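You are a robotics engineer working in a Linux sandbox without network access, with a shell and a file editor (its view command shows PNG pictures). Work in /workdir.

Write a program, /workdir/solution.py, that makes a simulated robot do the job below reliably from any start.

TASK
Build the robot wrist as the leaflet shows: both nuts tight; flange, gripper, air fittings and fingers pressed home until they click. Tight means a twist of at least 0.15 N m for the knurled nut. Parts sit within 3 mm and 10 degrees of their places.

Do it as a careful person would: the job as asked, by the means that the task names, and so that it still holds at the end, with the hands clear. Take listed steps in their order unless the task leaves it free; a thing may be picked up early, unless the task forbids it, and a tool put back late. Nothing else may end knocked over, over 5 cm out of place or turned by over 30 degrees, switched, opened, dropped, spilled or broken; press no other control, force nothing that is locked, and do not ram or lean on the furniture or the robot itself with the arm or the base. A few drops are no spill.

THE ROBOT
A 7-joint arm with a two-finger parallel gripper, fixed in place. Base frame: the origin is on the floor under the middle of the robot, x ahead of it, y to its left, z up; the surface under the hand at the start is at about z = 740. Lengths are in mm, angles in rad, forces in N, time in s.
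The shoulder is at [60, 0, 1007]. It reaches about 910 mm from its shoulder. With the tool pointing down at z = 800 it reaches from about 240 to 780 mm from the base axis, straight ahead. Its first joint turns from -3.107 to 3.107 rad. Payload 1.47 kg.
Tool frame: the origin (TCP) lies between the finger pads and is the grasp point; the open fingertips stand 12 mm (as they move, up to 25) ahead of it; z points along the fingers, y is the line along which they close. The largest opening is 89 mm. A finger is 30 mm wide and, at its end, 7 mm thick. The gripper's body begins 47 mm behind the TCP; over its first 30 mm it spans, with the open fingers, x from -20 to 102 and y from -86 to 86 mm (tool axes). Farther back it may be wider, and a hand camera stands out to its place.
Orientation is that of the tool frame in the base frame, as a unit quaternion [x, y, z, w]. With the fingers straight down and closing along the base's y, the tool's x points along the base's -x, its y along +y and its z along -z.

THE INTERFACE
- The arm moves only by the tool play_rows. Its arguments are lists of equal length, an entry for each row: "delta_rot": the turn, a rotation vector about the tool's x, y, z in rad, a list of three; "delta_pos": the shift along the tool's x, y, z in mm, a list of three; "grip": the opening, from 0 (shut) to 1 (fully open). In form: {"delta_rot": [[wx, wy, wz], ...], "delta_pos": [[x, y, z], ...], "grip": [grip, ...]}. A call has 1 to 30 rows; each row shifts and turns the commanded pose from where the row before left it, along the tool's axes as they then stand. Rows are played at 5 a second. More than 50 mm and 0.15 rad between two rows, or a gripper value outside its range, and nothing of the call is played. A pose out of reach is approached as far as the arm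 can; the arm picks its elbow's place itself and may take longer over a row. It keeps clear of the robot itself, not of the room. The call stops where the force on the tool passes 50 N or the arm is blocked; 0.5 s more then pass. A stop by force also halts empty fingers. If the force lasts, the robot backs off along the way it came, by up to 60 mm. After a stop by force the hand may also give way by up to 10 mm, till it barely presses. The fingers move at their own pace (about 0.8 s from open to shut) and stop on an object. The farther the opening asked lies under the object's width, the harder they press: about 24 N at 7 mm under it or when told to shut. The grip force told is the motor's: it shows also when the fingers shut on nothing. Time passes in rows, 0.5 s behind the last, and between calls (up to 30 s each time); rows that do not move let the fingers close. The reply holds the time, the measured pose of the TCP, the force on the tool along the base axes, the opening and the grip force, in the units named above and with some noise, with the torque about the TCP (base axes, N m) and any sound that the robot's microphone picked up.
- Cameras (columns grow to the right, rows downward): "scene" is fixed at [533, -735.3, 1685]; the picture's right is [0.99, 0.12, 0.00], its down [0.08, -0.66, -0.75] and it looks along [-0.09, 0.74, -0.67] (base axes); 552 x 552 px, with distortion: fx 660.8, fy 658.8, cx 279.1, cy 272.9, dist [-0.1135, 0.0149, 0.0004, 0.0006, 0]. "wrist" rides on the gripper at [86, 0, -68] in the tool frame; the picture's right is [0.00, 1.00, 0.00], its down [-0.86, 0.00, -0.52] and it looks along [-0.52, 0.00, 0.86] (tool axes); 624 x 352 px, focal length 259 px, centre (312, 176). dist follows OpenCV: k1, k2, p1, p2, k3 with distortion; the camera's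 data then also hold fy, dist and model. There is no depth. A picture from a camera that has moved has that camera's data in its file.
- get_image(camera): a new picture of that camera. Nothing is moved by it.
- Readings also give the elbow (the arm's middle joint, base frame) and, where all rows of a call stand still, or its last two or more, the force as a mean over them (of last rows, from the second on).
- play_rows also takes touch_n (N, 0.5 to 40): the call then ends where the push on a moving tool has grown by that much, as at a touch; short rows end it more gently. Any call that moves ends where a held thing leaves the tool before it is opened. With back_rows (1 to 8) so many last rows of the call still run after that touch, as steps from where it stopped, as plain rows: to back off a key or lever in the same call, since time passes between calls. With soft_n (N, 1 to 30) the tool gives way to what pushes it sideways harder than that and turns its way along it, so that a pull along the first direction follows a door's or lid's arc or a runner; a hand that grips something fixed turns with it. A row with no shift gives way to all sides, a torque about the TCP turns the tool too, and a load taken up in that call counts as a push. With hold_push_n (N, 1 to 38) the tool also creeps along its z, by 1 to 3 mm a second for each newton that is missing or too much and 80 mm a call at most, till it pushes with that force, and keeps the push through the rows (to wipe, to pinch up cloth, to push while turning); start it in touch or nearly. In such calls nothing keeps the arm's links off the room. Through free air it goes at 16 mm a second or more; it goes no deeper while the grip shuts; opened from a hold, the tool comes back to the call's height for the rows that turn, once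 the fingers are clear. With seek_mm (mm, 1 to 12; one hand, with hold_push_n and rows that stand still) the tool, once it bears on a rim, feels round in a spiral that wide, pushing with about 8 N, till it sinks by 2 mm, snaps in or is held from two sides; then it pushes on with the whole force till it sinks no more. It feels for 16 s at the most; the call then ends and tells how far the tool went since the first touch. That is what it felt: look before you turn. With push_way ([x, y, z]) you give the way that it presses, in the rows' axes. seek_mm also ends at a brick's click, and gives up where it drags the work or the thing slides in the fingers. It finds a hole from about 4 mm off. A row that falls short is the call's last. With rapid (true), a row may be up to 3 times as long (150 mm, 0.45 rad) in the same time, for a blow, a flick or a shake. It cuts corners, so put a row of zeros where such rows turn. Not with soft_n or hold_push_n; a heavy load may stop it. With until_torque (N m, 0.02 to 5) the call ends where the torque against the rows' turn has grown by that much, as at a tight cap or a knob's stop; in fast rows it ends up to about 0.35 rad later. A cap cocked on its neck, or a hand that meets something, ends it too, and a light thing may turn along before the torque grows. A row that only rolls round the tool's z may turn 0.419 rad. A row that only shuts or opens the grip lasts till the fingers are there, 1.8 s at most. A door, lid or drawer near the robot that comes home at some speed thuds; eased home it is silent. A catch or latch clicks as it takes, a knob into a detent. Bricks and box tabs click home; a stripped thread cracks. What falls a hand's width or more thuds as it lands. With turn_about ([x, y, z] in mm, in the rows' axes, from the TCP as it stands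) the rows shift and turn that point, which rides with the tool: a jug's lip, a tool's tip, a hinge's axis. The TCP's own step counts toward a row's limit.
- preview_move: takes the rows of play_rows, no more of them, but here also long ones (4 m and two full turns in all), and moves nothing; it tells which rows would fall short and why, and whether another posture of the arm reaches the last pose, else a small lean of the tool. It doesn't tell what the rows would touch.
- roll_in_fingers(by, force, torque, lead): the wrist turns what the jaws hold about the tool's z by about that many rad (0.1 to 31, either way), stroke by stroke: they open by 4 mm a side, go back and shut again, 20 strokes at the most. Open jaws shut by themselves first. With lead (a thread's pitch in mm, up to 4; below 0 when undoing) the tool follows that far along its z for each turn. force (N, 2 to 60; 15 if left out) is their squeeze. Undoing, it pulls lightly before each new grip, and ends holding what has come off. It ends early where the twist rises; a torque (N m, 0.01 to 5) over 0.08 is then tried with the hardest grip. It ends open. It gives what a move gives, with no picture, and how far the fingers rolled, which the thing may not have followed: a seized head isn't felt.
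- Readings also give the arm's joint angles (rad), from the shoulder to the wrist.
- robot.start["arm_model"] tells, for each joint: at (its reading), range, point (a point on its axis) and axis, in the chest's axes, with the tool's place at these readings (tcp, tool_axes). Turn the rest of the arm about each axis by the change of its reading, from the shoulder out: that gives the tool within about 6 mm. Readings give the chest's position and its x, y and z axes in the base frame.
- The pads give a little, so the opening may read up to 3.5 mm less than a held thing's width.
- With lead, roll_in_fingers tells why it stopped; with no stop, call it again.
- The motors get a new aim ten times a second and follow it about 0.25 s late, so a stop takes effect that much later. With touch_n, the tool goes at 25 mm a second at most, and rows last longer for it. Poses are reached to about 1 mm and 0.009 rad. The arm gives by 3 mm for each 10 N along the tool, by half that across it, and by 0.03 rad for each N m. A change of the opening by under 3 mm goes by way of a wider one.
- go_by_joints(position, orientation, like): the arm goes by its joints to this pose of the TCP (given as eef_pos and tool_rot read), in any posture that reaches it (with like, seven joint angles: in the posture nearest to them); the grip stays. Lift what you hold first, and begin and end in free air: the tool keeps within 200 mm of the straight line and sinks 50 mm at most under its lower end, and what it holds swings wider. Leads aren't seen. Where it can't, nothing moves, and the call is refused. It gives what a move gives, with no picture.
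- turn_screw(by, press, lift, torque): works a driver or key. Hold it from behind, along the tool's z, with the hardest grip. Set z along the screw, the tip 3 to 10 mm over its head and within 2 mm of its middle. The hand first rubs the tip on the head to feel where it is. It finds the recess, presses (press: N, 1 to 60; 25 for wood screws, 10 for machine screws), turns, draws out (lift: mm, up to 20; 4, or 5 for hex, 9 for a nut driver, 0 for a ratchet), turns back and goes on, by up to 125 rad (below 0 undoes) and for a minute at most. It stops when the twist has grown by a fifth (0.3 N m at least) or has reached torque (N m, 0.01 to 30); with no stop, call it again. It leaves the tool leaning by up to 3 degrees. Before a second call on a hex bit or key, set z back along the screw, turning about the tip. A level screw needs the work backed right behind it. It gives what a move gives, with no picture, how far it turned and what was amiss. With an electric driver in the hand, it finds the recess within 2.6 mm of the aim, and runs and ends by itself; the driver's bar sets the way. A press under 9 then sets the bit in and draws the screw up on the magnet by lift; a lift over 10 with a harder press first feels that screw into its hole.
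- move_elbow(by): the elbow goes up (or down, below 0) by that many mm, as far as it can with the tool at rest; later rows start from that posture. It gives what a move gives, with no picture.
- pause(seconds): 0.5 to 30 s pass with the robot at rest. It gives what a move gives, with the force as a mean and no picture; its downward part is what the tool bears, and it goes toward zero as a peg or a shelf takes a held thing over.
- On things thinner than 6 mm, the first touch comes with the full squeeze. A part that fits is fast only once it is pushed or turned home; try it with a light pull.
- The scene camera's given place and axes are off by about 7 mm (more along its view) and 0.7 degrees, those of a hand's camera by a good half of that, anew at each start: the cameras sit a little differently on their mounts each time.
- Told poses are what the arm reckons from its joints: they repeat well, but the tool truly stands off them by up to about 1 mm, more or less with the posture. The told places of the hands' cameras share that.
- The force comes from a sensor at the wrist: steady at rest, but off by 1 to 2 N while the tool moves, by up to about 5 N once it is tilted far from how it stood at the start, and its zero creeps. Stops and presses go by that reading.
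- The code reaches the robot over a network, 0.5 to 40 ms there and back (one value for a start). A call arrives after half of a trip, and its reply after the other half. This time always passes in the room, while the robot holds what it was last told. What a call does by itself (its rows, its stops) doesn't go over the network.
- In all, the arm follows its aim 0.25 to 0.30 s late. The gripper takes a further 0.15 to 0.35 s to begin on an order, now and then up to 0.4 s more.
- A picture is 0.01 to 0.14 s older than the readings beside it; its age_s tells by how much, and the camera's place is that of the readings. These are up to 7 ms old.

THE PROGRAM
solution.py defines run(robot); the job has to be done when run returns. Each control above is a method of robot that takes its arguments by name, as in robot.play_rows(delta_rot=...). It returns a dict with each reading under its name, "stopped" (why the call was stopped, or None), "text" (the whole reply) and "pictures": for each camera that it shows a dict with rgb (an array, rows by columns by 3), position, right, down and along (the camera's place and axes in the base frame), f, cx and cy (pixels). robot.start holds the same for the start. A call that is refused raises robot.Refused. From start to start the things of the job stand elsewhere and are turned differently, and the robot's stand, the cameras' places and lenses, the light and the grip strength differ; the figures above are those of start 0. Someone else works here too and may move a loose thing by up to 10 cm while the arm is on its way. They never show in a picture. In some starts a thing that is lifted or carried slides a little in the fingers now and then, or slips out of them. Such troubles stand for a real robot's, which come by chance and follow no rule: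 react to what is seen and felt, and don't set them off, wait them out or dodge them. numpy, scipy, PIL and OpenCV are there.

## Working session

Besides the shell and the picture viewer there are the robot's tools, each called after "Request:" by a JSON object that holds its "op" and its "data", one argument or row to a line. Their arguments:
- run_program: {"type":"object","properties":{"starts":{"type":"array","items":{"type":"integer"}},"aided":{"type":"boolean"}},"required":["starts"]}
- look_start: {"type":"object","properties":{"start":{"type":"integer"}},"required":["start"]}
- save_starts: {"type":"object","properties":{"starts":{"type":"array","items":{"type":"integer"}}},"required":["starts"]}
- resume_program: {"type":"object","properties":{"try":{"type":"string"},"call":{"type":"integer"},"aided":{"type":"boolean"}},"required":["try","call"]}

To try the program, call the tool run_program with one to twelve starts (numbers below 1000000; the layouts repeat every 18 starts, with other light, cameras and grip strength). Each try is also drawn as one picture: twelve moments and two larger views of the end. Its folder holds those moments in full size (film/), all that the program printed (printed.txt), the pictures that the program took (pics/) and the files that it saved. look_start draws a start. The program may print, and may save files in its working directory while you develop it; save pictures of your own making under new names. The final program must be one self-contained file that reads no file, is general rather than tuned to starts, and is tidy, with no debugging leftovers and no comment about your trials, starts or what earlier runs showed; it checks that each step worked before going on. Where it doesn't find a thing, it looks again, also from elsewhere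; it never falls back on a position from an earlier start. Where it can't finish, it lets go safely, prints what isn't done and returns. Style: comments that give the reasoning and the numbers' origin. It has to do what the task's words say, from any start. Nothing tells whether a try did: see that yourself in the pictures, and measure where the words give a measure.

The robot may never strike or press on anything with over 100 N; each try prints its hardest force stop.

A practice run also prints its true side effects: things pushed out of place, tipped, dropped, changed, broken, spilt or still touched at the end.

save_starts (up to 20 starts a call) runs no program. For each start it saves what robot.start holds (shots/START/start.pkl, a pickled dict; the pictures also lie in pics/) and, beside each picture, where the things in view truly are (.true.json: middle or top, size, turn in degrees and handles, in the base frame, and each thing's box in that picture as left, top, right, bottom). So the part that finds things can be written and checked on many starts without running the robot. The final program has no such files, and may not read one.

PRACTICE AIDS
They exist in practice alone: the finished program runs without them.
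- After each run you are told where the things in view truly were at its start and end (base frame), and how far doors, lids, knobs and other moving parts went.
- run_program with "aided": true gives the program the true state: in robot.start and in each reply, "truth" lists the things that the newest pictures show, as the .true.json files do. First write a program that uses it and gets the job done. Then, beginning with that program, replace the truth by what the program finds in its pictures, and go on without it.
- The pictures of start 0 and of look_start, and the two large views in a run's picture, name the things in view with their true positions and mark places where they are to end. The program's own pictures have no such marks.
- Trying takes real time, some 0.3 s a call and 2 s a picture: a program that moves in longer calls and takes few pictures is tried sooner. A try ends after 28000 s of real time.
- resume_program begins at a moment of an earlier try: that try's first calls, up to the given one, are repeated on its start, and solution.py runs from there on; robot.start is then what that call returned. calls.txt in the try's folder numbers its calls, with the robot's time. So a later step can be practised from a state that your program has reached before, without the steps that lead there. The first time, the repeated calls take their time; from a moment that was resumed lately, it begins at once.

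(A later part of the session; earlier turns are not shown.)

```bash
cd /workdir && cat src/10_base.py src/20_parts.py
```

```text
"""Builds the robot wrist of the leaflet.

The wrist camera surveys the table and is then calibrated on the wrist frame. Each part
in turn is looked at closely, gripped, checked in the hand, felt into its place and
checked there, by the height at which it stopped, by its click and by a new picture.

Lengths are in mm and angles in rad. Poses are 4 x 4 matrices in the base frame.
"""
import itertools
import re
from dataclasses import dataclass

import cv2
import numpy as np
from scipy.spatial import KDTree
from scipy.spatial.transform import Rotation

TABLE = 740.0  # height of the work surface, from the task
DEG = np.pi / 180


class Trouble(Exception):
    """A step did not go as planned. The text says what was seen or felt."""


# ---------------------------------------------------------------------------- geometry

def pose(x=0.0, y=0.0, z=0.0, yaw=0.0):
    c, s = np.cos(yaw), np.sin(yaw)
    return np.array([[c, -s, 0, x], [s, c, 0, y], [0, 0, 1, z], [0, 0, 0, 1.0]])


def turn(rotvec):
    T = np.eye(4)
    T[:3, :3] = cv2.Rodrigues(np.asarray(rotvec, float))[0]
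    return T


def inv(T):
    out = np.eye(4)
    out[:3, :3] = T[:3, :3].T
    out[:3, 3] = -T[:3, :3].T @ T[:3, 3]
    return out


def apply(T, points):
    return np.asarray(points, float) @ T[:3, :3].T + T[:3, 3]


def shifted(T, x=0.0, y=0.0, z=0.0):
    """The pose moved along the base's axes."""
    return pose(x, y, z) @ T


def yaw_of(T):
    return np.arctan2(T[1, 0], T[0, 0])


def lean_of(tool):
    return np.arcsin(tool[2, 0])


def tilt_of(tool):
    return np.arctan2(-tool[2, 1], -tool[2, 2])


def at_height(T, z):
    return shifted(T, z=z - T[2, 3])


def wrap(angle, period=2 * np.pi):
    return (angle + period / 2) % period - period / 2


def rotvec_of(T):
    return Rotation.from_matrix(T[:3, :3]).as_rotvec()


def apart(A, B):
    """Distance of two poses, seen from above."""
    return float(np.hypot(*(A[:2, 3] - B[:2, 3])))


def pointing_down(x, y, z, yaw, lean=0.0, tilt=0.0):
    """A tool pose: its x (the camera's side) along yaw, its fingers leaning that way.

    The tilt is about that x; it sets one finger lower than the other.
    """
    return pose(x, y, z, yaw) @ np.diag([1.0, -1, -1, 1]) @ turn([0, lean, 0]) @ turn([tilt, 0, 0])


def disc(radius, x=0.0, y=0.0):
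    a = np.arange(32) * np.pi / 16
    return np.c_[x + radius * np.cos(a), y + radius * np.sin(a)]


def slab(length, width, corner=0.0, x=0.0, y=0.0):
    """A rectangle with cut corners."""
    a, b, c = length / 2, width / 2, corner
    half = [(a, c - b), (a, b - c), (a - c, b), (c - a, b)] if c else [(a, -b), (a, b)]
    return np.vstack([half, -np.array(half)]) + [x, y]


def key(radius, flat):
    """A round section with two flats, which face along y."""
    a = np.arcsin(flat / radius) * np.array([-1, -1 / 3, 1 / 3, 1])
    half = radius * np.c_[np.cos(a), np.sin(a)]
    return np.vstack([half, -half])


def along_loop(corners, step):
    """Evenly spaced samples of a closed polygon; a row is a point and its tangent."""
    sides = np.roll(corners, -1, 0) - corners
    lengths = np.linalg.norm(sides, axis=1) + 1e-9
    ends = np.cumsum(lengths)
    count = max(12, 2 * int(ends[-1] / step / 2))
    s = (np.arange(count) + 0.5) * ends[-1] / count
    i = np.searchsorted(ends, s)
    tangents = sides[i] / lengths[i, None]
    return np.c_[corners[i] + tangents * (s - ends[i] + lengths[i])[:, None], tangents]


def rim(outline, z, step=1.5):
    return along_loop(np.c_[outline, np.full(len(outline), z)], step)


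def prism(outline, low, high):
    return np.vstack([np.c_[outline, np.full(len(outline), z)] for z in (low, high)])


# --------------------------------------------------------------------------- the parts
# All sizes were measured on close pictures of the parts. A part's origin is the middle of
# its underside, and its axes are those that it has in the finished wrist: x along the
# line of the two rods, y away from the board's socket.

@dataclass
class Fall:
    """A way in which a part can come to rest on the table, other than upright."""
    width: float              # between the pads
    pinch: float = None       # where along it the fingers' lower corner goes; None on its head
    spin: float = 0.0         # its turn about its own axis: at 0 its +x side is down
    dip: float = 0.0          # how its top end slopes down
    tips: float = 0.0         # height of what the fingertips must stay over


@dataclass(eq=False)
class Kind:
    colour: str
    solids: list              # convex pieces: what it hides and what the hand must miss
    rims: list                # edges that are seen from above
    outline: int = None       # the solid whose silhouette is fitted as well
    turns: int = 0            # how often it repeats in a full turn; 0: it is round
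    rests: float = 0.0        # height of its underside over the table, as laid out
    width: float = 0.0        # between the pads, along its y
    length: float = None      # the same along its x, if it has flats
    tips: float = 0.0         # how far down it the fingertips go: as far as its seat lets them
    lead: float = 0.0         # how far over its seat it first meets the wrist
    sunk: float = -np.inf     # how far its seat lies under the face on which the fingers land
    key: float = 1.0          # how far from its axis it is held against turning there
    pierced: bool = False     # a rod or a shaft stands out of it there
    clicks: bool = False
    reversible: bool = False  # its two ends are alike
    falls: tuple = ()
    fall: Fall = None         # a fallen part is a kind of its own, see fallen()
    stance: np.ndarray = None

    def __post_init__(self):
        self.rims = np.vstack(self.rims + [np.zeros((0, 6))])
        points = np.vstack(self.solids)
        self.height, self.radius = points[:, 2].max(), np.hypot(*points[:, :2].T).max()
        self.lies = bool(self.fall and self.fall.pinch)
        self.stances = [self] + [self.fallen(fall) for fall in self.falls]

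    def span(self, grip):
        """Its size between the pads, for the tool posed so in its axes."""
        return abs(grip[1, 1]) * self.width + abs(grip[0, 1]) * self.length if self.length else self.width

    def fallen(self, fall):
        """The part lying over the origin with its top end toward +x, or on its head.

        The stance of that kind is the pose of the part's own axes in it.
        """
        lies = fall.pinch is not None
        T = turn([0, np.pi / 2 + fall.dip if lies else np.pi, 0]) @ pose(z=-self.height / 2, yaw=fall.spin)
        T = shifted(T, z=-apply(T, np.vstack(self.solids))[:, 2].min())
        return Kind(self.colour, [apply(T, solid) for solid in self.solids], [], outline=0,
                    turns=1 if lies else self.turns, width=fall.width, tips=fall.tips,
                    length=self.height if lies else self.length, fall=fall, stance=T)


ROD = 46.0        # the rods stand this far from the frame's middle
ROD_TOP = 113.0
DECK = 20.0       # top of the frame's black plate, on which the stack is built
SOCKET = -37.0    # y of the board's socket
THREAD = 6.0      # a nut slides down its rod to this far over the plate; the pitch is 1 mm
SIDES = (1, -1)
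PLATE = slab(114, 52, 10)

KINDS = {
    "frame": Kind(
        "any", [prism(slab(160, 130, 6), 0, 9), prism(slab(118, 82, 8, y=-7), 9, DECK),
         prism(slab(50, 50), DECK, 28), prism(slab(47, 11, y=SOCKET), DECK, 29)]
        + [prism(disc(3, s * ROD), DECK, ROD_TOP) for s in SIDES],
        [rim(slab(160.3, 130.2, 6), 9, 4), rim(slab(118, 82, 8, y=-7), 17.7, 3),
         rim(slab(47.5, 11.4, y=SOCKET), 28.6, 2)], turns=1),
    "holder": Kind(
        "grey", [prism(slab(180, 100, 4), 0, 10), prism(disc(8, 62, 30), 10, 26)],
        [rim(slab(180.2, 100, 4), 10, 4)]
        + [rim(slab(8.6, 12.6, x=x, y=-30), 10, 1) for x in (-62, -22)], turns=1),
    # An A3 sheet that leans back by 28 degrees against its prop; the origin is at its foot.
    "leaflet": Kind(
        "any", [np.c_[np.vstack([slab(200, 420, x=100), slab(4, 420, x=140)]), [0] * 4 + [265] * 4]],
        [], turns=1),
    "plate rest": Kind(
        "grey", [prism(slab(10, 150, x=32 * s), 0, 12) for s in SIDES] + [prism(slab(54, 12), 0, 3)],
        [rim(slab(10, 150, x=32 * s), 12, 4) for s in SIDES], turns=2),
    "stepper motor": Kind(
        "grey", [prism(slab(42, 42, 4), 0, 38), prism(disc(4), 38, 51),
                 prism(slab(16, 7, y=24.5), 3, 12)],
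        [rim(slab(42, 42, 4), 37.8, 2)]
        + [rim(disc(1.2, 15.5 * a, 15.5 * b), 38.5) for a in SIDES for b in SIDES],
        turns=1, width=42, length=42, tips=14.5, lead=10, key=21,
        falls=(Fall(42, 30), Fall(42, 30, np.pi / 2), Fall(42, 30, np.pi))),
    "driver board": Kind(
        "green", [prism(slab(36, 1.6), 0, 42), prism(slab(16, 6, y=-3.8), 13, 29)],
        [rim(slab(36, 1.6), 42)], outline=0,
        turns=1, rests=4, width=1.6, length=36, tips=31, lead=9, key=18,
        falls=(Fall(16, 21, -np.pi / 2, tips=1.6), Fall(36, 26, np.pi / 2))),
    "long spacer": Kind(
        "grey", [prism(disc(9), 0, 38)], [rim(disc(9), 37.8), rim(disc(3.2), 37.8)],
        width=18, tips=26, lead=ROD_TOP - DECK, pierced=True, reversible=True,
        falls=(Fall(18, 22),)),
    "motor plate": Kind(
        "grey", [prism(PLATE, 0, 6), prism(disc(11.6), 0, 6.1)],
        [rim(PLATE, 6, 3), rim(disc(11.6), 6, 2)] + [rim(disc(3.4, s * ROD), 6) for s in SIDES],
        turns=2, rests=12, width=52, length=114, tips=-0.5, lead=ROD_TOP - 58, key=ROD,
        pierced=True),
    "shaft coupling": Kind(
        "orange", [prism(disc(10), 0, 24)], [rim(disc(10), 24), rim(key(5.25, 4.2), 24, 0.6)],
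        turns=2, width=20, tips=7, lead=9, key=4, reversible=True, falls=(Fall(20, 18),)),
    # Fallen, the shaft rests on its collar and on its top end.
    "output shaft": Kind(
        "grey", [prism(disc(8), 10, 15), prism(disc(5), 15, 29), prism(key(4, 3), 0, 38)],
        [rim(disc(7.8), 14.7, 1), rim(key(4.05, 3), 37.3, 0.8), rim(key(3.5, 2.5), 38, 0.8)],
        turns=2, width=10, tips=16.5, lead=10, key=4, falls=(Fall(10, 23, dip=12 * DEG),)),
    "short spacer": Kind(
        "black", [prism(disc(8.9), 0.3, 23.7)], [rim(disc(3.2), 23.7)], outline=0,
        width=18, tips=4, lead=ROD_TOP - 64, pierced=True, reversible=True,
        falls=(Fall(18, 18),)),
    "bearing plate": Kind(
        "black", [prism(PLATE, 0, 7.7), prism(disc(13.1), 0, 7.8)],
        [rim(disc(13.1), 7.7, 3)] + [rim(disc(3.3, s * ROD), 7.7) for s in SIDES], outline=0,
        turns=2, rests=12, width=52, length=114, tips=-7, lead=ROD_TOP - 88, key=ROD,
        pierced=True),
    "ball bearing": Kind(
        "grey", [prism(disc(13), 0, 8)], [rim(disc(r), 8) for r in (13, 10.8, 7.2)],
        rests=19, width=26, tips=-2, lead=20, sunk=5, pierced=True, reversible=True,
        falls=(Fall(26, 8),)),
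    "knurled nut": Kind(
        "yellow", [prism(disc(10.7), 0.3, 12.7)], [rim(disc(10.7), 12.7), rim(disc(3.1), 12.7)],
        width=22, tips=2, lead=ROD_TOP - 102, pierced=True, reversible=True,
        falls=(Fall(22, 12),)),
    "tool flange": Kind(
        "grey", [prism(disc(20), 0, 10)] + [prism(disc(2.5, 13 * s), 10, 17) for s in SIDES],
        [rim(disc(20), 9.7, 2), rim(key(4.3, 3.3), 9.7, 1)]
        + [rim(disc(2.5, 13 * s), 16.2) for s in SIDES],
        turns=2, width=40, tips=0, lead=9, key=4, clicks=True),
    "gripper body": Kind(
        "red", [prism(slab(56, 46, 5), 0.3, 29.5)],
        [rim(slab(7.9, 11.7, x=19 * s), 29.6) for s in SIDES]
        + [rim(disc(2.3, y=14 * s), 29.5) for s in SIDES], outline=0,
        turns=2, width=46, length=56, tips=6, lead=7, key=13, clicks=True,
        falls=(Fall(46, 22), Fall(56, 22, np.pi / 2))),
    "air fitting": Kind(
        "blue", [prism(disc(6), 6, 16.5), prism(disc(4.7), 16.5, 21), prism(disc(2.3), 0, 6)],
        [rim(disc(1.7), 21.3), rim(disc(4.7), 20.3)], outline=0,
        width=12, tips=8.5, lead=6, clicks=True, falls=(Fall(12, 15), Fall(12, tips=5))),
    "gripper finger": Kind(
        "red", [prism(slab(12, 18, 1.3), 9, 40.5), prism(slab(8, 12), 0, 42)],
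        [rim(slab(12, 17.6, 1.4), 40.3)], outline=0,
        turns=2, width=18, length=12, tips=25, lead=8, key=6, clicks=True,
        falls=(Fall(18, 24), Fall(12, 22, np.pi / 2), Fall(18, tips=18))),
}

# The leaflet's order: each part with the place of its underside in the frame's axes.
STEPS = [
    ("stepper motor", 0, 0, DECK), ("driver board", 0, SOCKET, DECK),
    ("long spacer", ROD, 0, DECK), ("long spacer", -ROD, 0, DECK),
    ("motor plate", 0, 0, 58), ("shaft coupling", 0, 0, 60), ("output shaft", 0, 0, 73),
    ("short spacer", ROD, 0, 64), ("short spacer", -ROD, 0, 64),
    ("bearing plate", 0, 0, 88), ("ball bearing", 0, 0, 91),
    ("knurled nut", ROD, 0, 96 + THREAD), ("knurled nut", -ROD, 0, 96 + THREAD),
    ("tool flange", 0, 0, 102), ("gripper body", 0, 0, 112),
    ("air fitting", 0, 14, 135), ("air fitting", 0, -14, 135),
    ("gripper finger", 19, 0, 134), ("gripper finger", -19, 0, 134),
]
# Two parts wait on the holder, in its axes: the board in a slot, the bearing on a peg.
ON_HOLDER = {"driver board": pose(0, 28, 4), "ball bearing": pose(62, 30, 19)}
PLATES = ("bearing plate", "motor plate")


@dataclass(eq=False)
class Thing:
    name: str
    pose: np.ndarray
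    kind: Kind = None
    ground: float = TABLE  # height of the face around it
    moved: bool = False    # it has turned up in a new place, and may have fallen over

    def __post_init__(self):
        self.kind = self.kind or KINDS[self.name]

    def solids(self):
        """Till it has been examined, a part that seems to lie might just as well stand."""
        solids = self.kind.solids + (KINDS[self.name].solids if self.moved and self.kind.fall else [])
        return [apply(self.pose, solid) for solid in solids]


def solids_of(things):
    return [solid for thing in things if thing for solid in thing.solids()]


def broad_top(solid):
    """The corners of its top if that is level and wide enough for a part to come to rest on."""
    top = np.split(solid, 2)[1]
    return top if np.ptp(top[:, 2]) < 1 and min(cv2.minAreaRect(np.float32(top[:, :2]))[1]) > 51 else None


def levels_near(spot, reach, solids):
    """The heights of the broad faces, the table among them, that lie open within reach of a spot."""
    tops = [np.float32(top) for top in map(broad_top, solids) if top is not None]
    return {max([TABLE] + [float(top[0, 2]) for top in tops
                           if cv2.pointPolygonTest(top[:, :2].copy(), (x, y), False) >= 0])
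            for radius in np.linspace(0, reach, 8) for x, y in disc(radius, *spot[:2])}
```

```bash
cd /workdir && cat src/30_arm.py src/40_vision.py
```

```text
# ----------------------------------------------------------------------------- the arm

OPEN = 89.0
SHOULDER = np.array([60.0, 0.0, 1007.0])
# From robot.start["arm_model"]: shoulder to elbow, elbow to wrist, and the wrist's place
# beside the tool's axis and behind the TCP.
UPPER_ARM, FOREARM, WRIST_ASIDE, WRIST_BEHIND = 297.7, 351.2, 76.0, 247.0
WRIST_SIZE = 60.0  # a ball round the wrist that holds its housing
ROLL_LIMIT, BEND_LIMIT = 2.9, -1.4  # the last joint ends at 3.05, the one before at -1.66


def tip_length(opening):
    """How far the fingertips stand ahead of the TCP: they swing on links 54 mm long."""
    return 25.25 - 54.3 + np.sqrt(54.3 ** 2 - ((opening - 19) / 2) ** 2)


def spare_reach(tool):
    """By how much the arm could still stretch in this pose; below 0 it is out of reach."""
    x, y, z = apply(inv(tool), SHOULDER)
    return UPPER_ARM + FOREARM - np.hypot(np.hypot(x, y) - WRIST_ASIDE, z + WRIST_BEHIND)


def bearing_of(T):
    return np.arctan2(T[1, 3] - SHOULDER[1], T[0, 3] - SHOULDER[0])


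def roll_of(tool):
    """About the last joint's angle: 0 with the camera facing away from the robot."""
    return wrap(bearing_of(tool) - yaw_of(tool))


def course_of(tool):
    """The pose as numbers between which the hand can go without passing its last joint's stop."""
    return np.r_[tool[:3, 3], roll_of(tool), lean_of(tool), tilt_of(tool)]


def on_course(x, y, z, roll, lean, tilt):
    return within_reach(pointing_down(x, y, z, bearing_of(pose(x, y)) - roll, lean, tilt))


def within_reach(tool):
    """The pose, drawn in toward the robot till the elbow keeps a slight bend."""
    b = bearing_of(tool)
    while spare_reach(tool) < 4:
        tool = shifted(tool, -2 * np.cos(b), -2 * np.sin(b))
    return tool


def wrist_of(tool):
    """Where the wrist is with the whole arm in one upright plane, and the tool's lean in it."""
    out = pose(yaw=bearing_of(tool))[:3, 0]
    lean = np.arcsin(tool[:3, 2] @ out)
    aside = np.cos(lean) * out + [0, 0, np.sin(lean)]
    return tool[:3, 3] - WRIST_BEHIND * tool[:3, 2] - WRIST_ASIDE * aside, lean


def elbow_up(tool):
    """Joint angles near the pose, with the elbow far from the things on the table."""
    b, (wrist, lean) = bearing_of(tool), wrist_of(tool)
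    wrist = apply(pose(yaw=-b), wrist - SHOULDER)
    d = min(np.linalg.norm(wrist), UPPER_ARM + FOREARM - 0.1)
    rise = np.arccos((UPPER_ARM ** 2 + d ** 2 - FOREARM ** 2) / (2 * UPPER_ARM * d))
    bend = np.arccos((d ** 2 - UPPER_ARM ** 2 - FOREARM ** 2) / (2 * UPPER_ARM * FOREARM))
    # The elbow's offsets turn the two links by 0.177 and 0.223 rad against their joints.
    q2 = np.arctan2(wrist[0], wrist[2]) - rise - 0.177
    q4 = bend + 0.4
    return [b, q2, 0.0, q4, 0.0, np.pi - lean - q2 - q4, roll_of(tool)]


class Arm:
    """Moves the tool to absolute poses.

    Rows count from the commanded pose, not from the measured one, so that is kept here:
    aiming from the measured pose would add the last move's error to the next.
    """

    def __init__(self, robot):
        self.robot = robot
        self.latched = 0  # catches heard to snap shut, less those heard to pop open
        self.read(robot.start)
        self.aim = self.tool.copy()
        self.grip = OPEN

    def read(self, reply):
        self.reply = reply
        self.tool = turn(Rotation.from_quat(reply["tool_rot"]).as_rotvec())
        self.tool[:3, 3] = reply["eef_pos"]
        self.opening = reply["opening"]
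        self.force = np.array(reply.get("mean force", reply["force"]), float)
        heard = str(reply.get("heard", ""))
        self.latched += heard.count("snap") - heard.count("pop")
        return reply["stopped"]

    def call(self, control, **arguments):
        """A control that moves the tool by itself; rows go on from where it ends."""
        stopped = self.read(getattr(self.robot, control)(**arguments))
        self.aim = self.tool.copy()
        return stopped

    def play(self, poses, **options):
        """Plays one row to each pose and returns why the arm stopped, if it did."""
        for first in range(0, len(poses), 30):
            path = [self.aim] + list(poses[first:first + 30])
            rows = [inv(a) @ b for a, b in zip(path, path[1:])]
            stopped = self.read(self.robot.play_rows(
                delta_rot=[rotvec_of(row).tolist() for row in rows],
                delta_pos=[row[:3, 3].tolist() for row in rows],
                grip=[self.grip / OPEN] * len(rows), **options))
            self.aim = path[-1].copy()
            if stopped and "row's line" in stopped:
                way = path[-1][:3, 3] - path[0][:3, 3]
                way /= np.linalg.norm(way) + 1e-9
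                self.aim[:3, 3] += way * (way @ (self.tool[:3, 3] - self.aim[:3, 3]))
            elif stopped or "hold_push_n" in options or "soft_n" in options:
                self.aim = self.tool.copy()
            if stopped:
                return stopped
        return None

    def line(self, start, end, step):
        shift, spin = end[:3, 3] - start[:3, 3], rotvec_of(inv(start) @ end)
        count = int(max(np.linalg.norm(shift) / step, np.linalg.norm(spin) / 0.12)) + 1
        return [shifted(start @ turn(spin * k / count), *(shift * k / count))
                for k in range(1, count + 1)]

    def move(self, *corners, step=30, halts=1):
        """Straight through free air by way of the corners, with so many still rows at each."""
        path, start = [], self.aim
        for corner in corners:
            path += self.line(start, corner, step) + [corner] * halts
            start = corner
        stopped = self.play(path)
        if not stopped and self.missed(start) > 1.5:
            self.aim = self.tool.copy()
            stopped = self.play(self.line(self.aim, start, step) + [start])
        if stopped or self.missed(start) > 3.5:
            self.aim = self.tool.copy()
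            raise Trouble("the arm stopped on its way: " + (stopped or "it fell short"))

    def missed(self, tool):
        return np.linalg.norm(self.tool[:3, 3] - tool[:3, 3])

    def feel(self, force, *legs):
        """Along the legs till the push has grown by that force. True if it has.

        A leg is a pose and the length of a row on the way to it. The arm stops a good
        row late, so short rows make a soft touch.
        """
        path, start = [], self.aim
        for end, step in legs:
            path += self.line(start, end, step)
            start = end
        return bool(self.play(path + [start], touch_n=force))

    def swing(self, tool):
        """A long move high over the table, ending with the elbow up."""
        try:
            stopped = self.call("go_by_joints", position=tool[:3, 3].tolist(),
                                orientation=Rotation.from_matrix(tool[:3, :3]).as_quat().tolist(),
                                like=[float(q) for q in elbow_up(tool)])
        except self.robot.Refused as why:
            log("REFUSED", tool, why)
            way = np.linspace(course_of(self.aim), course_of(tool), 5)[1:-1]
            return self.move(*(on_course(*point) for point in way), tool, halts=0)
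        if stopped:
            raise Trouble("the arm stopped on its way: " + stopped)
        self.aim = tool.copy()

    def fingers(self, opening):
        self.grip = float(np.clip(opening, 0, OPEN))
        self.play([self.aim])


# ------------------------------------------------------------------------------ seeing

class View:
    """A picture of the wrist camera, and the hand as it stood then."""

    def __init__(self, picture, arm, mount):
        self.rgb = np.asarray(picture["rgb"])
        self.focal = picture["f"]
        self.centre = np.array([picture["cx"], picture["cy"]], float)
        axes = np.array([picture["right"], picture["down"], picture["along"]], float).T
        self.told = turn(Rotation.from_matrix(axes).as_rotvec())
        self.told[:3, 3] = picture["position"]
        self.tool, self.opening = arm.tool.copy(), arm.opening
        self.remount(mount)
        # Brightness, greenness and warmth, all as logarithms so that shade changes little.
        # Bare metal can be as bright as the green table, so greenness counts threefold.
        r, g, b = cv2.split(np.log(cv2.GaussianBlur(self.rgb.astype(np.float32), (0, 0), 0.6) + 25))
        self.tones = cv2.merge([(r + g + b) / 3, 3 * (g - (r + b) / 2), r - b])

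    def remount(self, mount):
        """Sets the camera's true pose from its shift and turn against the told one."""
        self.camera = self.told @ pose(*mount[:3]) @ turn(mount[3:])
        self.to_camera = inv(self.camera)

    def project(self, points):
        p = apply(self.to_camera, points)
        return p[..., :2] / np.maximum(p[..., 2:], 1) * self.focal + self.centre

    def on_level(self, pixels, z):
        """The points at that height which the pixels show."""
        xy = (np.asarray(pixels, float) - self.centre) / self.focal
        rays = np.concatenate([xy, np.ones_like(xy[..., :1])], -1) @ self.camera[:3, :3].T
        eye = self.camera[:3, 3]
        return eye + rays * (z - eye[2]) / np.minimum(rays[..., 2:], -0.01)

    def paint(self, solids, grow=0):
        """A mask of the pixels that the convex solids cover."""
        mask = np.zeros(self.rgb.shape[:2], np.uint8)
        for solid in solids:
            hull = cv2.convexHull(np.clip(self.project(solid), -2000, 2000).astype(np.float32))
            cv2.fillConvexPoly(mask, np.round(hull * 16).astype(np.int32), 1, shift=4)
        return cv2.dilate(mask, np.ones((2 * grow + 1,) * 2, np.uint8)) if grow else mask

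    def own_fingers(self):
        """The hand's fingers as solids: 7 mm thick at the end, wider toward their links."""
        tip, gap = tip_length(self.opening), self.opening / 2
        section = [(gap, tip), (gap + 8, tip), (gap + 19, tip - 45), (gap, tip - 62)]
        links = [(gap, tip - 44), (gap + 45, tip - 50), (gap + 45, -60), (gap - 5, -60)]
        return [apply(self.tool, [(x, s * y, z) for x in (-15.5, 15.5) for y, z in piece])
                for s in SIDES for piece in (section, links)]

    def cover(self, solids=(), fingers=True):
        """A mask of what can't be seen: behind the solids and along the picture's border."""
        mask = self.paint(list(solids) + (self.own_fingers() if fingers else []), grow=3)
        mask[:3] = mask[-3:] = mask[:, :3] = mask[:, -3:] = 1
        return mask

    def normals(self, edges, T):
        """Where edge samples of a thing in pose T lie in the picture, and their normals."""
        at = self.project(apply(T, edges[:, :3]))
        way = self.project(apply(T, edges[:, :3] + 0.1 * edges[:, 3:])) - at
        way /= np.linalg.norm(way, axis=1, keepdims=True) + 1e-9
        return at, np.c_[way[:, 1], -way[:, 0]]

    def edges(self, kind, T):
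        """The samples of a part's edges that this view can show."""
        if kind.outline is None:
            return kind.rims
        solid = kind.solids[kind.outline]
        order = cv2.convexHull(self.project(apply(T, solid)).astype(np.float32), returnPoints=False)
        silhouette = along_loop(solid[order[:, 0]], max(1.5, np.ptp(solid[:, 0]) / 40))
        return np.vstack([kind.rims, silhouette])

    def nearest_edges(self, at, normals, reach):
        """Offset (px) and strength of the strongest step near each sample, along its normal."""
        steps = np.arange(-reach - 1, reach + 1.01, 0.5)
        across = at[:, None] + normals[:, None] * steps[:, None]
        sideways = np.c_[-normals[:, 1], normals[:, 0]][:, None]
        profile = sum(sample(self.tones, across + k * sideways) for k in (-1, 0, 1)) / 3
        slope = np.linalg.norm(profile[:, 2:] - profile[:, :-2], axis=2)
        steps = steps[1:-1]
        best = np.argmax((slope * np.exp(-0.5 * (steps / reach) ** 2))[:, 1:-1], 1) + 1
        a, b, c = (slope[np.arange(len(at)), best + k] for k in (-1, 0, 1))
        offset = steps[best] + 0.5 * np.clip(0.5 * (a - c) / np.minimum(a - 2 * b + c, -1e-6), -1, 1)
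        # Grain alone gives slopes of up to about 0.03 a pixel; 0.1 is a plain edge.
        return offset, np.clip(b / 0.1, 0, 1) * (b > 0.03) * (np.abs(offset) < reach)

    def edge_field(self, blur):
        """The structure tensor, scaled so that every clear edge counts the same."""
        tones = cv2.GaussianBlur(self.tones, (0, 0), blur)
        gx, gy = (cv2.Sobel(tones, cv2.CV_32F, *d, scale=1 / 8) for d in ((1, 0), (0, 1)))
        xx, xy, yy = (gx * gx).sum(2), (gx * gy).sum(2), (gy * gy).sum(2)
        return cv2.merge([xx, xy, yy]) / (xx + yy + (0.06 / blur) ** 2)[..., None]


def sample(image, pixels, how=cv2.INTER_CUBIC):
    pixels = np.asarray(pixels, np.float32)
    grid = pixels if pixels.ndim == 3 else pixels[None]
    values = cv2.remap(image, grid, None, how, borderMode=cv2.BORDER_REPLICATE)
    return values if pixels.ndim == 3 else values[0]


def search(view, kind, guess, radius, yaws, cover):
    """The pose near the guess whose edges best lie on edges of the picture."""
    depth = apply(view.to_camera, apply(guess, [0, 0, kind.height]))[2]
    step = max(1.8 * depth / view.focal, radius / 20)
    tensor = view.edge_field(max(1.0, 0.6 * step * view.focal / depth))
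    tensor[cover > 0] = [0.15, 0, 0.15]  # what is hidden speaks neither for nor against
    ticks = np.arange(-np.ceil(radius / step), np.ceil(radius / step) + 1) * step
    shifts = np.array([(x, y, 0) for x in ticks for y in ticks if np.hypot(x, y) <= radius + step])
    best = (-1.0, guess)
    for yaw in yaws:
        T = guess @ pose(yaw=yaw)
        edges = view.edges(kind, T)
        edges = edges[::1 + len(edges) // 130]
        nx, ny = view.normals(edges, T)[1].T
        pixels = view.project(apply(T, edges[:, :3]) + shifts[:, None])
        t = sample(tensor, pixels, cv2.INTER_LINEAR)
        scores = (t[..., 0] * nx * nx + 2 * t[..., 1] * nx * ny + t[..., 2] * ny * ny).mean(1)
        if scores.max() > best[0]:
            best = (scores.max(), shifted(T, *shifts[scores.argmax()]))
    return best[1]


def fit(views, covers, kind, place, spreads, reaches=(3, 2, 1.5, 1.5, 1.5)):
    """Fits a part's edges to the pictures, to a fraction of a pixel.

    place(x) gives the pose for the parameters x, which are expected near 0 within their
    spreads. Returns x and the share of the visible edge samples that lie on an edge.
    """
    spreads = np.array(spreads, float)
    x, share = np.zeros(len(spreads)), 0.0
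    for reach in reaches:
        T, found, offsets = place(x), [], []
        for view, cover in zip(views, covers):
            edges = view.edges(kind, T)
            at, normals = view.normals(edges, T)
            seen = sample(cover, at, cv2.INTER_NEAREST) == 0
            if seen.any():
                offset, weight = view.nearest_edges(at[seen], normals[seen], reach)
                goal = at[seen] + normals[seen] * offset[:, None]
                found.append((view, edges[seen, :3], goal, normals[seen] * weight[:, None]))
                offsets.append(np.where(weight > 0.4, np.abs(offset), 9))
        if sum(map(len, offsets)) < 12:
            return x, 0.0
        share = float(np.mean(np.concatenate(offsets) < 1.0))

        def misfit(x):
            T = place(x)
            return np.concatenate([((view.project(apply(T, points)) - goal) * normals).sum(1)
                                   for view, points, goal, normals in found])

        # Gauss-Newton in units of the spreads. Samples that caught a wrong edge are
        # weighted down (Cauchy); a pixel of misfit counts as much as one spread.
        now = misfit(x)
        slopes = np.array([misfit(x + 1e-3 * d) - now for d in np.diag(spreads)]).T / 1e-3
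        change = np.zeros(len(x))
        for _ in range(8):
            weights = 1 / (1 + ((now + slopes @ change) / max(0.35, reach / 4)) ** 2)
            change = -np.linalg.solve(slopes.T * weights @ slopes + np.eye(len(x)),
                                      slopes.T @ (weights * now) + x / spreads)
        x = x + change * spreads
    return x, share


def locate(view, kind, guess, radius, swing=0.0, hidden=(), rise=1e-3):
    """Finds an upright part within radius and swing of a guess; gives its pose and share.

    rise is how uncertain its height is. Only a large part's size in the picture tells that.
    """
    cover = view.cover(hidden)
    start = guess
    if radius > 0:
        size = np.abs(kind.rims[:, :2]).max()
        count = int(np.ceil(swing / min(12 * DEG, 2.0 / size))) if kind.turns else 0
        start = search(view, kind, guess, radius, np.linspace(-swing, swing, 2 * count + 1)
                       if count else [0.0], cover)
    spreads = np.array([3, 3, rise, 0.3 if kind.turns else 1e-4])
    x, share = fit([view], [cover], kind, lambda x: start @ pose(*x), spreads)
    return start @ pose(*x), share


def settle(views, kind, guess, load=()):
    """Refines a rough pose of a large thing in many pictures, trying half a turn as well.

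    The load is what stands on it, posed in its axes. Gives the pose and its share.
    """
    results = []
    for start in (guess, guess @ pose(yaw=np.pi)):
        hidden = [apply(start, solid) for solid in solids_of(load)]
        x, share = fit(views, [view.cover(hidden) for view in views], kind,
                       lambda x: start @ pose(x[0], x[1], 0, x[2]), (5, 5, 0.1), (5, 3, 2, 1.5))
        results.append((start @ pose(x[0], x[1], 0, x[2]), share))
    return max(results, key=lambda result: result[1])


def calibrate(close, far, guess):
    """The camera's true place on its mount, from pictures of the frame from all round.

    The task gives the mount's error as some 4 mm, more along the view, and 0.4 degrees.
    Returns the mount's six numbers and the share of edge samples that agree with them.
    """
    kind = KINDS["frame"]

    def alone(view, yaw):
        return max((locate(view, kind, guess @ pose(z=z, yaw=yaw), 24, 6 * DEG, rise=8)
                    for z in (-12, 0, 12)), key=lambda result: result[1])

    found = max(([alone(view, yaw) for view in close] for yaw in (0, np.pi)),
                key=lambda results: sum(share for _, share in results))
    # Each picture by itself misplaces the frame by the camera's shift, which turns with
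    # the hand. That gives a first value of the shift and of the frame's true place.
    rows = np.vstack([share ** 2 * np.c_[np.eye(3)[:, :2], -view.told[:3, :3], T[:3, 3] - [0, 0, TABLE]]
                      for view, (T, share) in zip(close, found)])
    first = np.linalg.lstsq(rows[:, :5], rows[:, 5], rcond=None)[0]
    frame = pose(*first[:2], TABLE, yaw_of(max(found, key=lambda result: result[1])[0]))
    mount, views = np.r_[first[2:], 0, 0, 0], close + far

    def place(x):
        for view in views:
            view.remount(mount + x[3:])
        return frame @ pose(x[0], x[1], 0, x[2])

    x, share = fit(views, [view.cover() for view in views], kind, place,
                   [5, 5, 0.1] + [4] * 3 + [0.4 * DEG] * 3, (5, 4, 3, 2, 1.5, 1.5))
    return mount + x[3:], share


def face_plug(views, motor):
    """The motor's pose, turned by quarters till its model's plug lies on the real one.

    The plug is cream, and on the other sides the green table shows in its place. If it
    is on none of the sides in view, it is on the hidden one.
    """
    plug = [(x, y, 12) for x in (-5, 0, 5) for y in (24, 26)]
    body = apply(motor, KINDS["stepper motor"].solids[0])
    covers = [view.cover() | view.paint([body], grow=1) for view in views]
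    sides, greens = [motor @ pose(yaw=k * np.pi / 2) for k in range(4)], []
    for T in sides:
        values = []
        for view, cover in zip(views, covers):
            at = view.project(apply(T, plug))
            values += list(sample(view.tones, at)[sample(cover, at, cv2.INTER_NEAREST) == 0, 1])
        greens.append(np.median(values) if len(values) > 2 else np.nan)
    log("   plug", np.array(greens))
    return sides[np.argmin(np.nan_to_num(greens, nan=0.65 * np.nanmax(greens + [0])))]


def face_flats(views, shaft):
    """The shaft's pose, turned till its model's flats lie along the real ones.

    The key is only 20 pixels wide and full of highlights, but each flat shows as several
    straight, parallel edges. Summed along the right direction, they stand out most.
    """
    x, y = np.meshgrid(np.linspace(-2.7, 2.7, 11), np.arange(-5, 5.1, 0.2))
    patch = np.dstack([x, y, np.full_like(x, 37.6)])
    angles, votes = np.arange(-90, 90, 2), 0
    poses = [shaft @ pose(yaw=a * DEG) for a in angles]
    for view in views:
        profiles = np.array([sample(view.tones, view.project(apply(T, patch))).mean(1) for T in poses])
        steps = (np.diff(profiles, axis=1) ** 2).sum((1, 2))
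        votes += steps / steps.mean()
    # The fit of the rims is seldom wrong by more than 30 degrees.
    return poses[np.argmax(votes * (1 + 0.5 * (np.abs(angles) <= 30)))]
```

```bash
cd /workdir && cat src/50_survey.py
```

```text
# ------------------------------------------------------------------- surveying the table

BORDER = 30   # the scene camera's errors move the table's outline by up to this much
# The way in which a colour differs from the table's, in the plane of log(R/G), log(B/G).
HUES = {"grey": 45, "red": -3, "orange": -36, "yellow": -68, "blue": 115, "green": -150}


@dataclass
class Table:
    front: np.ndarray  # the middle of its front edge: x leads across it, y along it
    depth: float
    length: float


def find_table(picture):
    """The rectangle round the green in the scene camera's picture."""
    r, g, b = cv2.split(np.log(cv2.GaussianBlur(np.float32(picture["rgb"]), (0, 0), 1) + 12))
    green = (g - (r + b) / 2 > 0.06) & (g > np.maximum(r, b)) & (g > 4)
    green = cv2.morphologyEx(green.astype(np.uint8), cv2.MORPH_OPEN, np.ones((7, 7)))
    if green.mean() < 0.03:
        raise Trouble("the table is not in sight")
    _, labels, stats, _ = cv2.connectedComponentsWithStats(green)
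    areas = stats[1:, cv2.CC_STAT_AREA]
    pixels = np.argwhere(np.isin(labels, 1 + np.flatnonzero(areas > 0.1 * areas.max())))[:, ::-1]
    lens = np.array([[picture["f"], 0, picture["cx"]],
                     [0, picture.get("fy", picture["f"]), picture["cy"]], [0, 0, 1]])
    xy = cv2.undistortPoints(cv2.convexHull(np.float32(pixels)), lens,
                             np.array(picture.get("dist", [0] * 5), float))[:, 0]
    rays = np.c_[xy, np.ones(len(xy))] @ [picture["right"], picture["down"], picture["along"]]
    eye = np.array(picture["position"])
    points = eye + rays * (TABLE - eye[2]) / rays[:, 2:]
    middle, sides, angle = cv2.minAreaRect(np.float32(points[:, :2]))
    T = pose(*middle, TABLE, angle * DEG + (np.pi / 2 if sides[0] > sides[1] else 0))
    if apply(inv(T), SHOULDER)[0] > 0:
        T = T @ pose(yaw=np.pi)
    return Table(T @ pose(-min(sides) / 2), min(sides), max(sides))


def near(image, mask, blur=15):
    """The image's mean over the mask's pixels round each pixel."""
    blurred = [cv2.GaussianBlur(np.float32(i), (0, 0), blur) for i in (image * mask, mask)]
    return (blurred[0] + 0.02 * np.median(image[mask])) / (blurred[1] + 0.02)


def off_table(view):
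    """How each pixel's two hue values and brightness differ from the bare table's near it.

    The table is a pale but very even green. The second result marks where it is
    overexposed to white, like bare metal. None if there is too little table.
    """
    rgb = cv2.GaussianBlur(view.rgb.astype(np.float32), (0, 0), 0.7)
    r, g, b = cv2.split(np.log(rgb + 12))
    greenness, clipped, least = g - (r + b) / 2, rgb[..., 1] > 251, rgb.min(2)
    greenish = (greenness > 0.06) & (g > 4.3) & ~clipped
    if greenish.mean() < 0.003:
        return None
    # The table's green clips first; what it would have been follows from red and blue.
    pale = clipped & (rgb[..., 1] > np.maximum(rgb[..., 0], rgb[..., 2]) + 2)
    g = np.where(pale, np.maximum(g, (r + b) / 2 + np.median(greenness[greenish])), g)
    tones = cv2.merge([np.float32(tone) for tone in (r - g, b - g, (r + g + b) / 3)])
    tones -= np.median(tones[greenish], 0)
    bare = (np.abs(tones) < [0.05, 0.05, 0.35]).all(2)
    glare = (least > 243) & (near(least, bare | (least > 243), 35) > 241)
    return cv2.merge([tone - near(tone, mask)
                      for tone, mask in zip(cv2.split(tones), (bare, bare, bare | glare))]), glare


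def off_tops(view, tones, solids):
    """The tones, taken against each top's own on the broad tops of the solids.

    The second result marks what else the solids hide, with 3 mm of their shade.
    """
    labels = np.zeros(tones.shape[:2], int)
    for k, solid in enumerate(sorted(solids, key=lambda solid: solid[:, 2].max()), 1):
        scale = view.focal / np.linalg.norm(solid.mean(0) - view.camera[:3, 3])
        labels[view.paint([solid], int(1 + 3 * scale)) > 0] = -1
        if broad_top(solid) is not None:
            labels[cv2.erode(view.paint([broad_top(solid)]), np.ones((5, 5))) > 0] = k
    labels[view.cover() > 0] = -1
    tones = tones.copy()
    for k in np.unique(labels[labels > 0]):
        x, y, width, height = cv2.boundingRect(np.uint8(labels == k))
        top, face = labels[y:y + height, x:x + width] == k, tones[y:y + height, x:x + width]
        usual = np.median(face[top], 0)
        # Metal mirrors the room, so its brightness is followed from place to place.
        for limit in (0.6, 0.3, 0.15):
            even = top & (np.abs(face - usual) < [0.1, 0.1, limit]).all(2)
            if even.any():
                usual = cv2.merge([near(tone, even) for tone in cv2.split(face)])
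        grain = np.median(np.abs(face - usual)[top], 0)  # greatest on black
        face[top] = (face - usual)[top] / np.maximum(1, grain / 0.012)
    return tones, labels < 0


def crop(image, corner, size):
    """A square cut from the image, filled up with zeros beyond its border."""
    return cv2.warpAffine(image, np.c_[np.eye(2), -corner], (size, size), flags=cv2.INTER_NEAREST)


@dataclass
class Layer:
    """One picture laid onto the table's surface."""
    eye: np.ndarray
    tones: np.ndarray   # against the bare table's
    filled: np.ndarray  # 0 for bare table, 1 for a thing
    open: np.ndarray    # 1 where the picture tells something that is not yet explained
    glare: np.ndarray = None

    def evidence(self, colour):
        """For each cell: 1 for that colour, 0 for another or none, -1 for bare table."""
        a, b, light = cv2.split(self.tones)
        size, dark = np.hypot(a, b), np.clip((-0.45 - light) / 0.4, 0, 1)
        if colour in ("any", "black"):
            match = dark * (size < 0.25) if colour == "black" else 1.0
        else:
            off = np.abs(wrap(np.arctan2(b, a) - HUES[colour] * DEG)) / DEG
            match = ((size < 0.25) * (1 - 0.5 * dark) if colour == "grey"
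                     else np.clip((28 - off) / 16, 0, 1) * (size > 0.1))
        return np.float32((self.filled * match - (1 - self.filled)) * self.open)


class Chart:
    """Pictures from several places, laid onto the table's surface.

    In each layer a thing shows as the shadow that it would cast from the camera. It
    stands where these shadows overlap, and their lengths tell its height. The broad tops
    of known solids count as bare, like the table, and can take its place.
    """

    def __init__(self, views, table, grain=2.0, known=()):
        self.grain = grain  # mm to a cell
        self.level = table.front[2, 3]
        self.axes = table.front @ pose(-BORDER, -table.length / 2 - BORDER)
        self.size = tuple(int((side + 2 * BORDER) / self.grain) for side in (table.depth, table.length))
        floor = self.place(np.dstack(np.meshgrid(*map(np.arange, self.size))))
        self.layers = []
        for view in views:
            tones, glare = off_table(view) or (None, None)
            if tones is None:
                continue
            odd, hidden = off_tops(view, tones, known)
            pixels = np.clip(view.project(floor), -10, 1000)
            tones, odd = (sample(image, pixels, cv2.INTER_LINEAR) for image in (tones, odd))
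            seen, glare = (sample(np.uint8(mask), pixels, cv2.INTER_NEAREST) > 0 for mask in (~hidden, glare))
            # Bare metal differs from the table by 0.15 in hue. Where it mirrors the table
            # it is only darker, by some 0.25; soft shade reaches 0.1.
            hue, shade = np.hypot(odd[..., 0], odd[..., 1]), np.abs(odd[..., 2]) - 0.07
            filled = np.minimum(1, np.hypot(hue / 0.09, np.maximum(0, shade) / 0.18))
            self.layers.append(Layer(view.camera[:3, 3], tones, filled, np.uint8(seen & ~glare), seen & glare))
        if not self.layers:
            raise Trouble("the table is not in sight")

    def trim(self):
        """Takes out what lies beyond the table's edge."""
        inner = np.zeros(self.size[::-1])  # where glare can only be the table's
        inset = int(2.5 * BORDER / self.grain)
        inner[inset:-inset, inset:-inset] = 1
        votes = sum(layer.glare * inner + layer.open * np.sign(0.4 - layer.filled) for layer in self.layers)
        bare = cv2.morphologyEx(np.uint8(votes > 0), cv2.MORPH_OPEN, np.ones((9, 9)))
        if not bare.any():
            raise Trouble("the table is not in sight")
        top = cv2.fillConvexPoly(0 * bare, cv2.convexHull(cv2.findNonZero(bare)), 1)
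        top = cv2.erode(top, np.ones((7, 7)))
        self.top = top  # dev
        for layer in self.layers:
            layer.open &= top
        return self

    def cell(self, points):
        return apply(inv(self.axes), points)[..., :2] / self.grain

    def place(self, cells):
        return self.axes[:3, 3] + np.asarray(cells, float) * self.grain @ self.axes[:3, :2].T

    def lifted(self, layer, image, height):
        """An image of the layer as it would be had it been laid onto a plane so high."""
        scale = 1 - height / (layer.eye[2] - self.level)
        lift = np.c_[scale * np.eye(2), (1 - scale) * self.cell(layer.eye)]
        return cv2.warpAffine(np.float32(image), lift, self.size)

    def taken(self, height=7.0):
        """Cells at that height that all pictures show filled by something not yet explained."""
        total, count, least = 0, 0, 1
        for layer in self.layers:
            filled = self.lifted(layer, layer.filled, height)
            seen = self.lifted(layer, layer.open, height) > 0.5
            total, count = total + filled * seen, count + seen
            least = np.minimum(least, filled + 1 - seen)
        return np.uint8((total > 0.5 * count) & (least > 0.2))

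    def shadow(self, layer, solids, corner, size):
        eye, mask = layer.eye, np.zeros(size[::-1], np.uint8)
        for solid in solids:
            cast = eye + (solid - eye) * (self.level - eye[2]) / np.minimum(solid[:, 2:] - eye[2], -30)
            hull = cv2.convexHull(np.float32(self.cell(cast) - corner))
            cv2.fillConvexPoly(mask, np.int32(np.round(hull * 16)), 1, shift=4)
        return mask

    def account_for(self, solids, margin):
        """Takes what the solids hide out of the chart, and their shade within the margin."""
        solids = [np.vstack([solid, solid * [1, 1, 0] + [0, 0, self.level]]) for solid in solids]
        ring = cv2.getStructuringElement(cv2.MORPH_ELLIPSE, (2 * int(margin / self.grain) + 1,) * 2)
        for layer in self.layers:
            layer.open &= 1 - cv2.dilate(self.shadow(layer, solids, 0, self.size), ring)

    def find_flat(self, colour, height, outline, yaws, around=None):
        """Where a large level face of that colour lies, with bare table around it if given.

        Gives the pose on the table, and the share of the face that the pictures bear out.
        """
        total = sum(self.lifted(layer, layer.evidence(colour), height) for layer in self.layers)
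        count = sum(self.lifted(layer, layer.open, height) for layer in self.layers)
        evidence = total / np.maximum(count, 1)
        half = int(np.linalg.norm(outline if around is None else around, axis=1).max() / self.grain) + 1
        best = (-np.inf, None)
        for yaw in yaws:
            template = np.zeros((2 * half + 1,) * 2, np.float32)
            for polygon, value in ((around, -1), (outline, 1)):
                if polygon is not None:
                    corners = polygon @ pose(yaw=yaw)[:2, :2].T / self.grain + half
                    cv2.fillConvexPoly(template, np.int32(np.round(corners * 16)), value, shift=4)
            gains = cv2.filter2D(evidence, -1, template, borderType=cv2.BORDER_CONSTANT)
            _, gain, _, at = cv2.minMaxLoc(gains / np.abs(template).sum())
            if gain > best[0]:
                best = (gain, self.axes @ pose(at[0] * self.grain, at[1] * self.grain, 0, yaw))
        return best[1], best[0]

    def find_large(self, name):
        """The frame, the holder or a plate, by the top of its first solid; None if it isn't there."""
        kind = KINDS[name]
        face = np.split(kind.solids[0], 2)[1]
        T, share = self.find_flat(kind.colour, kind.rests + face[0, 2], face[:, :2],
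                                  np.arange(0, 180, 3) * DEG)
        log("   large", name, T, share)
        return Thing(name, T @ pose(z=kind.rests)) if share > 0.3 else None

    def find_leaflet(self):
        """The leaflet, by its foot: a long straight edge with bare table before it."""
        T, share = self.find_flat("any", 0, slab(40, 420, x=20), np.arange(-60, 60, 1.5) * DEG,
                                  around=slab(44, 430, x=2))
        log("   leaflet", T, share)
        return Thing("leaflet", T) if share > 0.5 else None

    def match(self, name, kind, spot, radius):
        """Where near the spot a thing of that kind explains the pictures best.

        Gives the evidence that it covers, how sure that is (0 to 1), and the thing. It is
        sure where three pictures or more show its shape filled and bare table round it.
        """
        slack, half = int(radius / self.grain) + 1, int((kind.radius + 1.3 * kind.height) / self.grain) + 2
        middle = np.round(self.cell(spot))
        corner, span = middle - half - slack, 2 * (half + slack) + 1
        layers = [Layer(layer.eye, *(crop(i, corner, span) for i in (layer.tones, layer.filled, layer.open)))
                  for layer in self.layers]
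        layers = [(layer, layer.evidence(kind.colour)) for layer in layers if layer.open.any()]
        count = int(2 * np.pi * kind.radius / (2.5 * self.grain) / kind.turns) if kind.turns else 1
        best = (-np.inf, None)
        for yaw in np.arange(count) * 2 * np.pi / count / max(kind.turns, 1):
            thing = Thing(name, pose(*self.place(middle), yaw), kind)
            solids, gains = thing.solids(), np.zeros((2 * slack + 1,) * 2, np.float32)
            for layer, evidence in layers:
                mask = self.shadow(layer, solids, middle - half, (2 * half + 1,) * 2)
                gains += cv2.matchTemplate(evidence, np.float32(mask), cv2.TM_CCORR)
            _, gain, _, at = cv2.minMaxLoc(gains)
            if gain > best[0]:
                best = (gain, Thing(name, pose(*self.place(middle + at - slack), yaw), kind))
        gain, thing = best
        area, whole, ring, clear = 0, [1], 1, 0
        for layer, _ in layers:
            mask = self.shadow(layer, thing.solids(), corner, (span, span))
            seen = (mask & layer.open).sum()
            if seen:
                around = cv2.dilate(mask, np.ones((11, 11))) > cv2.dilate(mask, np.ones((5, 5)))
                area, ring = area + seen, ring + around.sum()
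                clear += ((1 - layer.filled) * layer.open)[around].sum()
                whole.append(mask.sum())
        return gain, gain / max(area, 2.5 * np.median(whole)) * (0.4 + 0.6 * clear / ring), thing

    def find_small(self, names, before, refuted):
        """Explains what is left on the table by the named things, the thickest patch first.

        Gives the things that it found, and the best guesses at the patches left over.
        What stood there before comes first, and what a close look has refuted last.
        Only where nothing stood before, and not in the first survey, can a thing lie fallen.
        """
        trials, guesses = [], []
        for patch in range(len(names) + 20):
            depth = cv2.distanceTransform(self.taken(), cv2.DIST_L2, 5) * self.grain
            _, thickness, _, cell = cv2.minMaxLoc(depth)
            if thickness < 3:
                break
            spot, matches = self.place(cell), []
            known = [old.name for old in before or () if apart(old.pose, pose(*spot)) < 12]
            for name in sorted(set(names)):
                kind = KINDS[name]
                size = np.abs(np.vstack(kind.solids)[:, :2]).max()
                if 0.5 * thickness < size < 6 * thickness:
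                    matches += [self.match(name, stance, spot, 8 + 0.8 * size)
                                for stance in ([kind] if known or before is None else kind.stances)]
            matches = [(gain * share, share, thing) for gain, share, thing in matches if share > 0.18]
            if matches:
                most, surety, thing = max(matches, key=lambda m: m[0])
                for worth, share, t in matches:
                    doubts = sum(old.name == t.name and apart(old.pose, t.pose) < 12 for old in refuted)
                    trust = (2 if t.name in known else 1) / (1 + 1.5 * doubts)
                    trials.append((trust * share * worth / most, patch, t))
                if surety > 0.4:
                    guesses.append((patch, thing))
                self.account_for(thing.solids(), 12 if thickness > 20 else 6)
            self.account_for([prism(disc(thickness, *spot[:2]), TABLE, TABLE + 7)], 4)
        names, found = list(names), {}
        for score, patch, thing in sorted(trials, key=lambda t: -t[0]):
            if thing.name in names and patch not in found and score > 0.1:
                thing.share = score  # dev
                found[patch] = thing
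                names.remove(thing.name)
        return list(found.values()), [thing for patch, thing in guesses if patch not in found]


def find_stray(name, views, spot, reach, known):
    """How and where a part rests within reach of a spot: on the table or on a known solid.

    Gives how sure that is, and the part.
    """
    matches, side = [], 2 * reach + 70
    levels = levels_near(spot, reach, known) | {TABLE + KINDS[name].rests * (name in PLATES)}
    for level in levels:
        middle = pose(*spot[:2], level)
        chart = Chart(views, Table(middle @ pose(-side / 2), side, side), side / 200, known).trim()
        for kind in KINDS[name].stances:
            gain, share, thing = chart.match(name, kind, middle[:3, 3], reach)
            thing.ground = level
            if level in levels_near(thing.pose[:2, 3], kind.radius, known) or name in PLATES:
                matches.append((gain, share, thing))
    find_stray.matches = matches  # dev
    return max(matches, key=lambda match: match[0], default=(0, 0, None))[1:]
```

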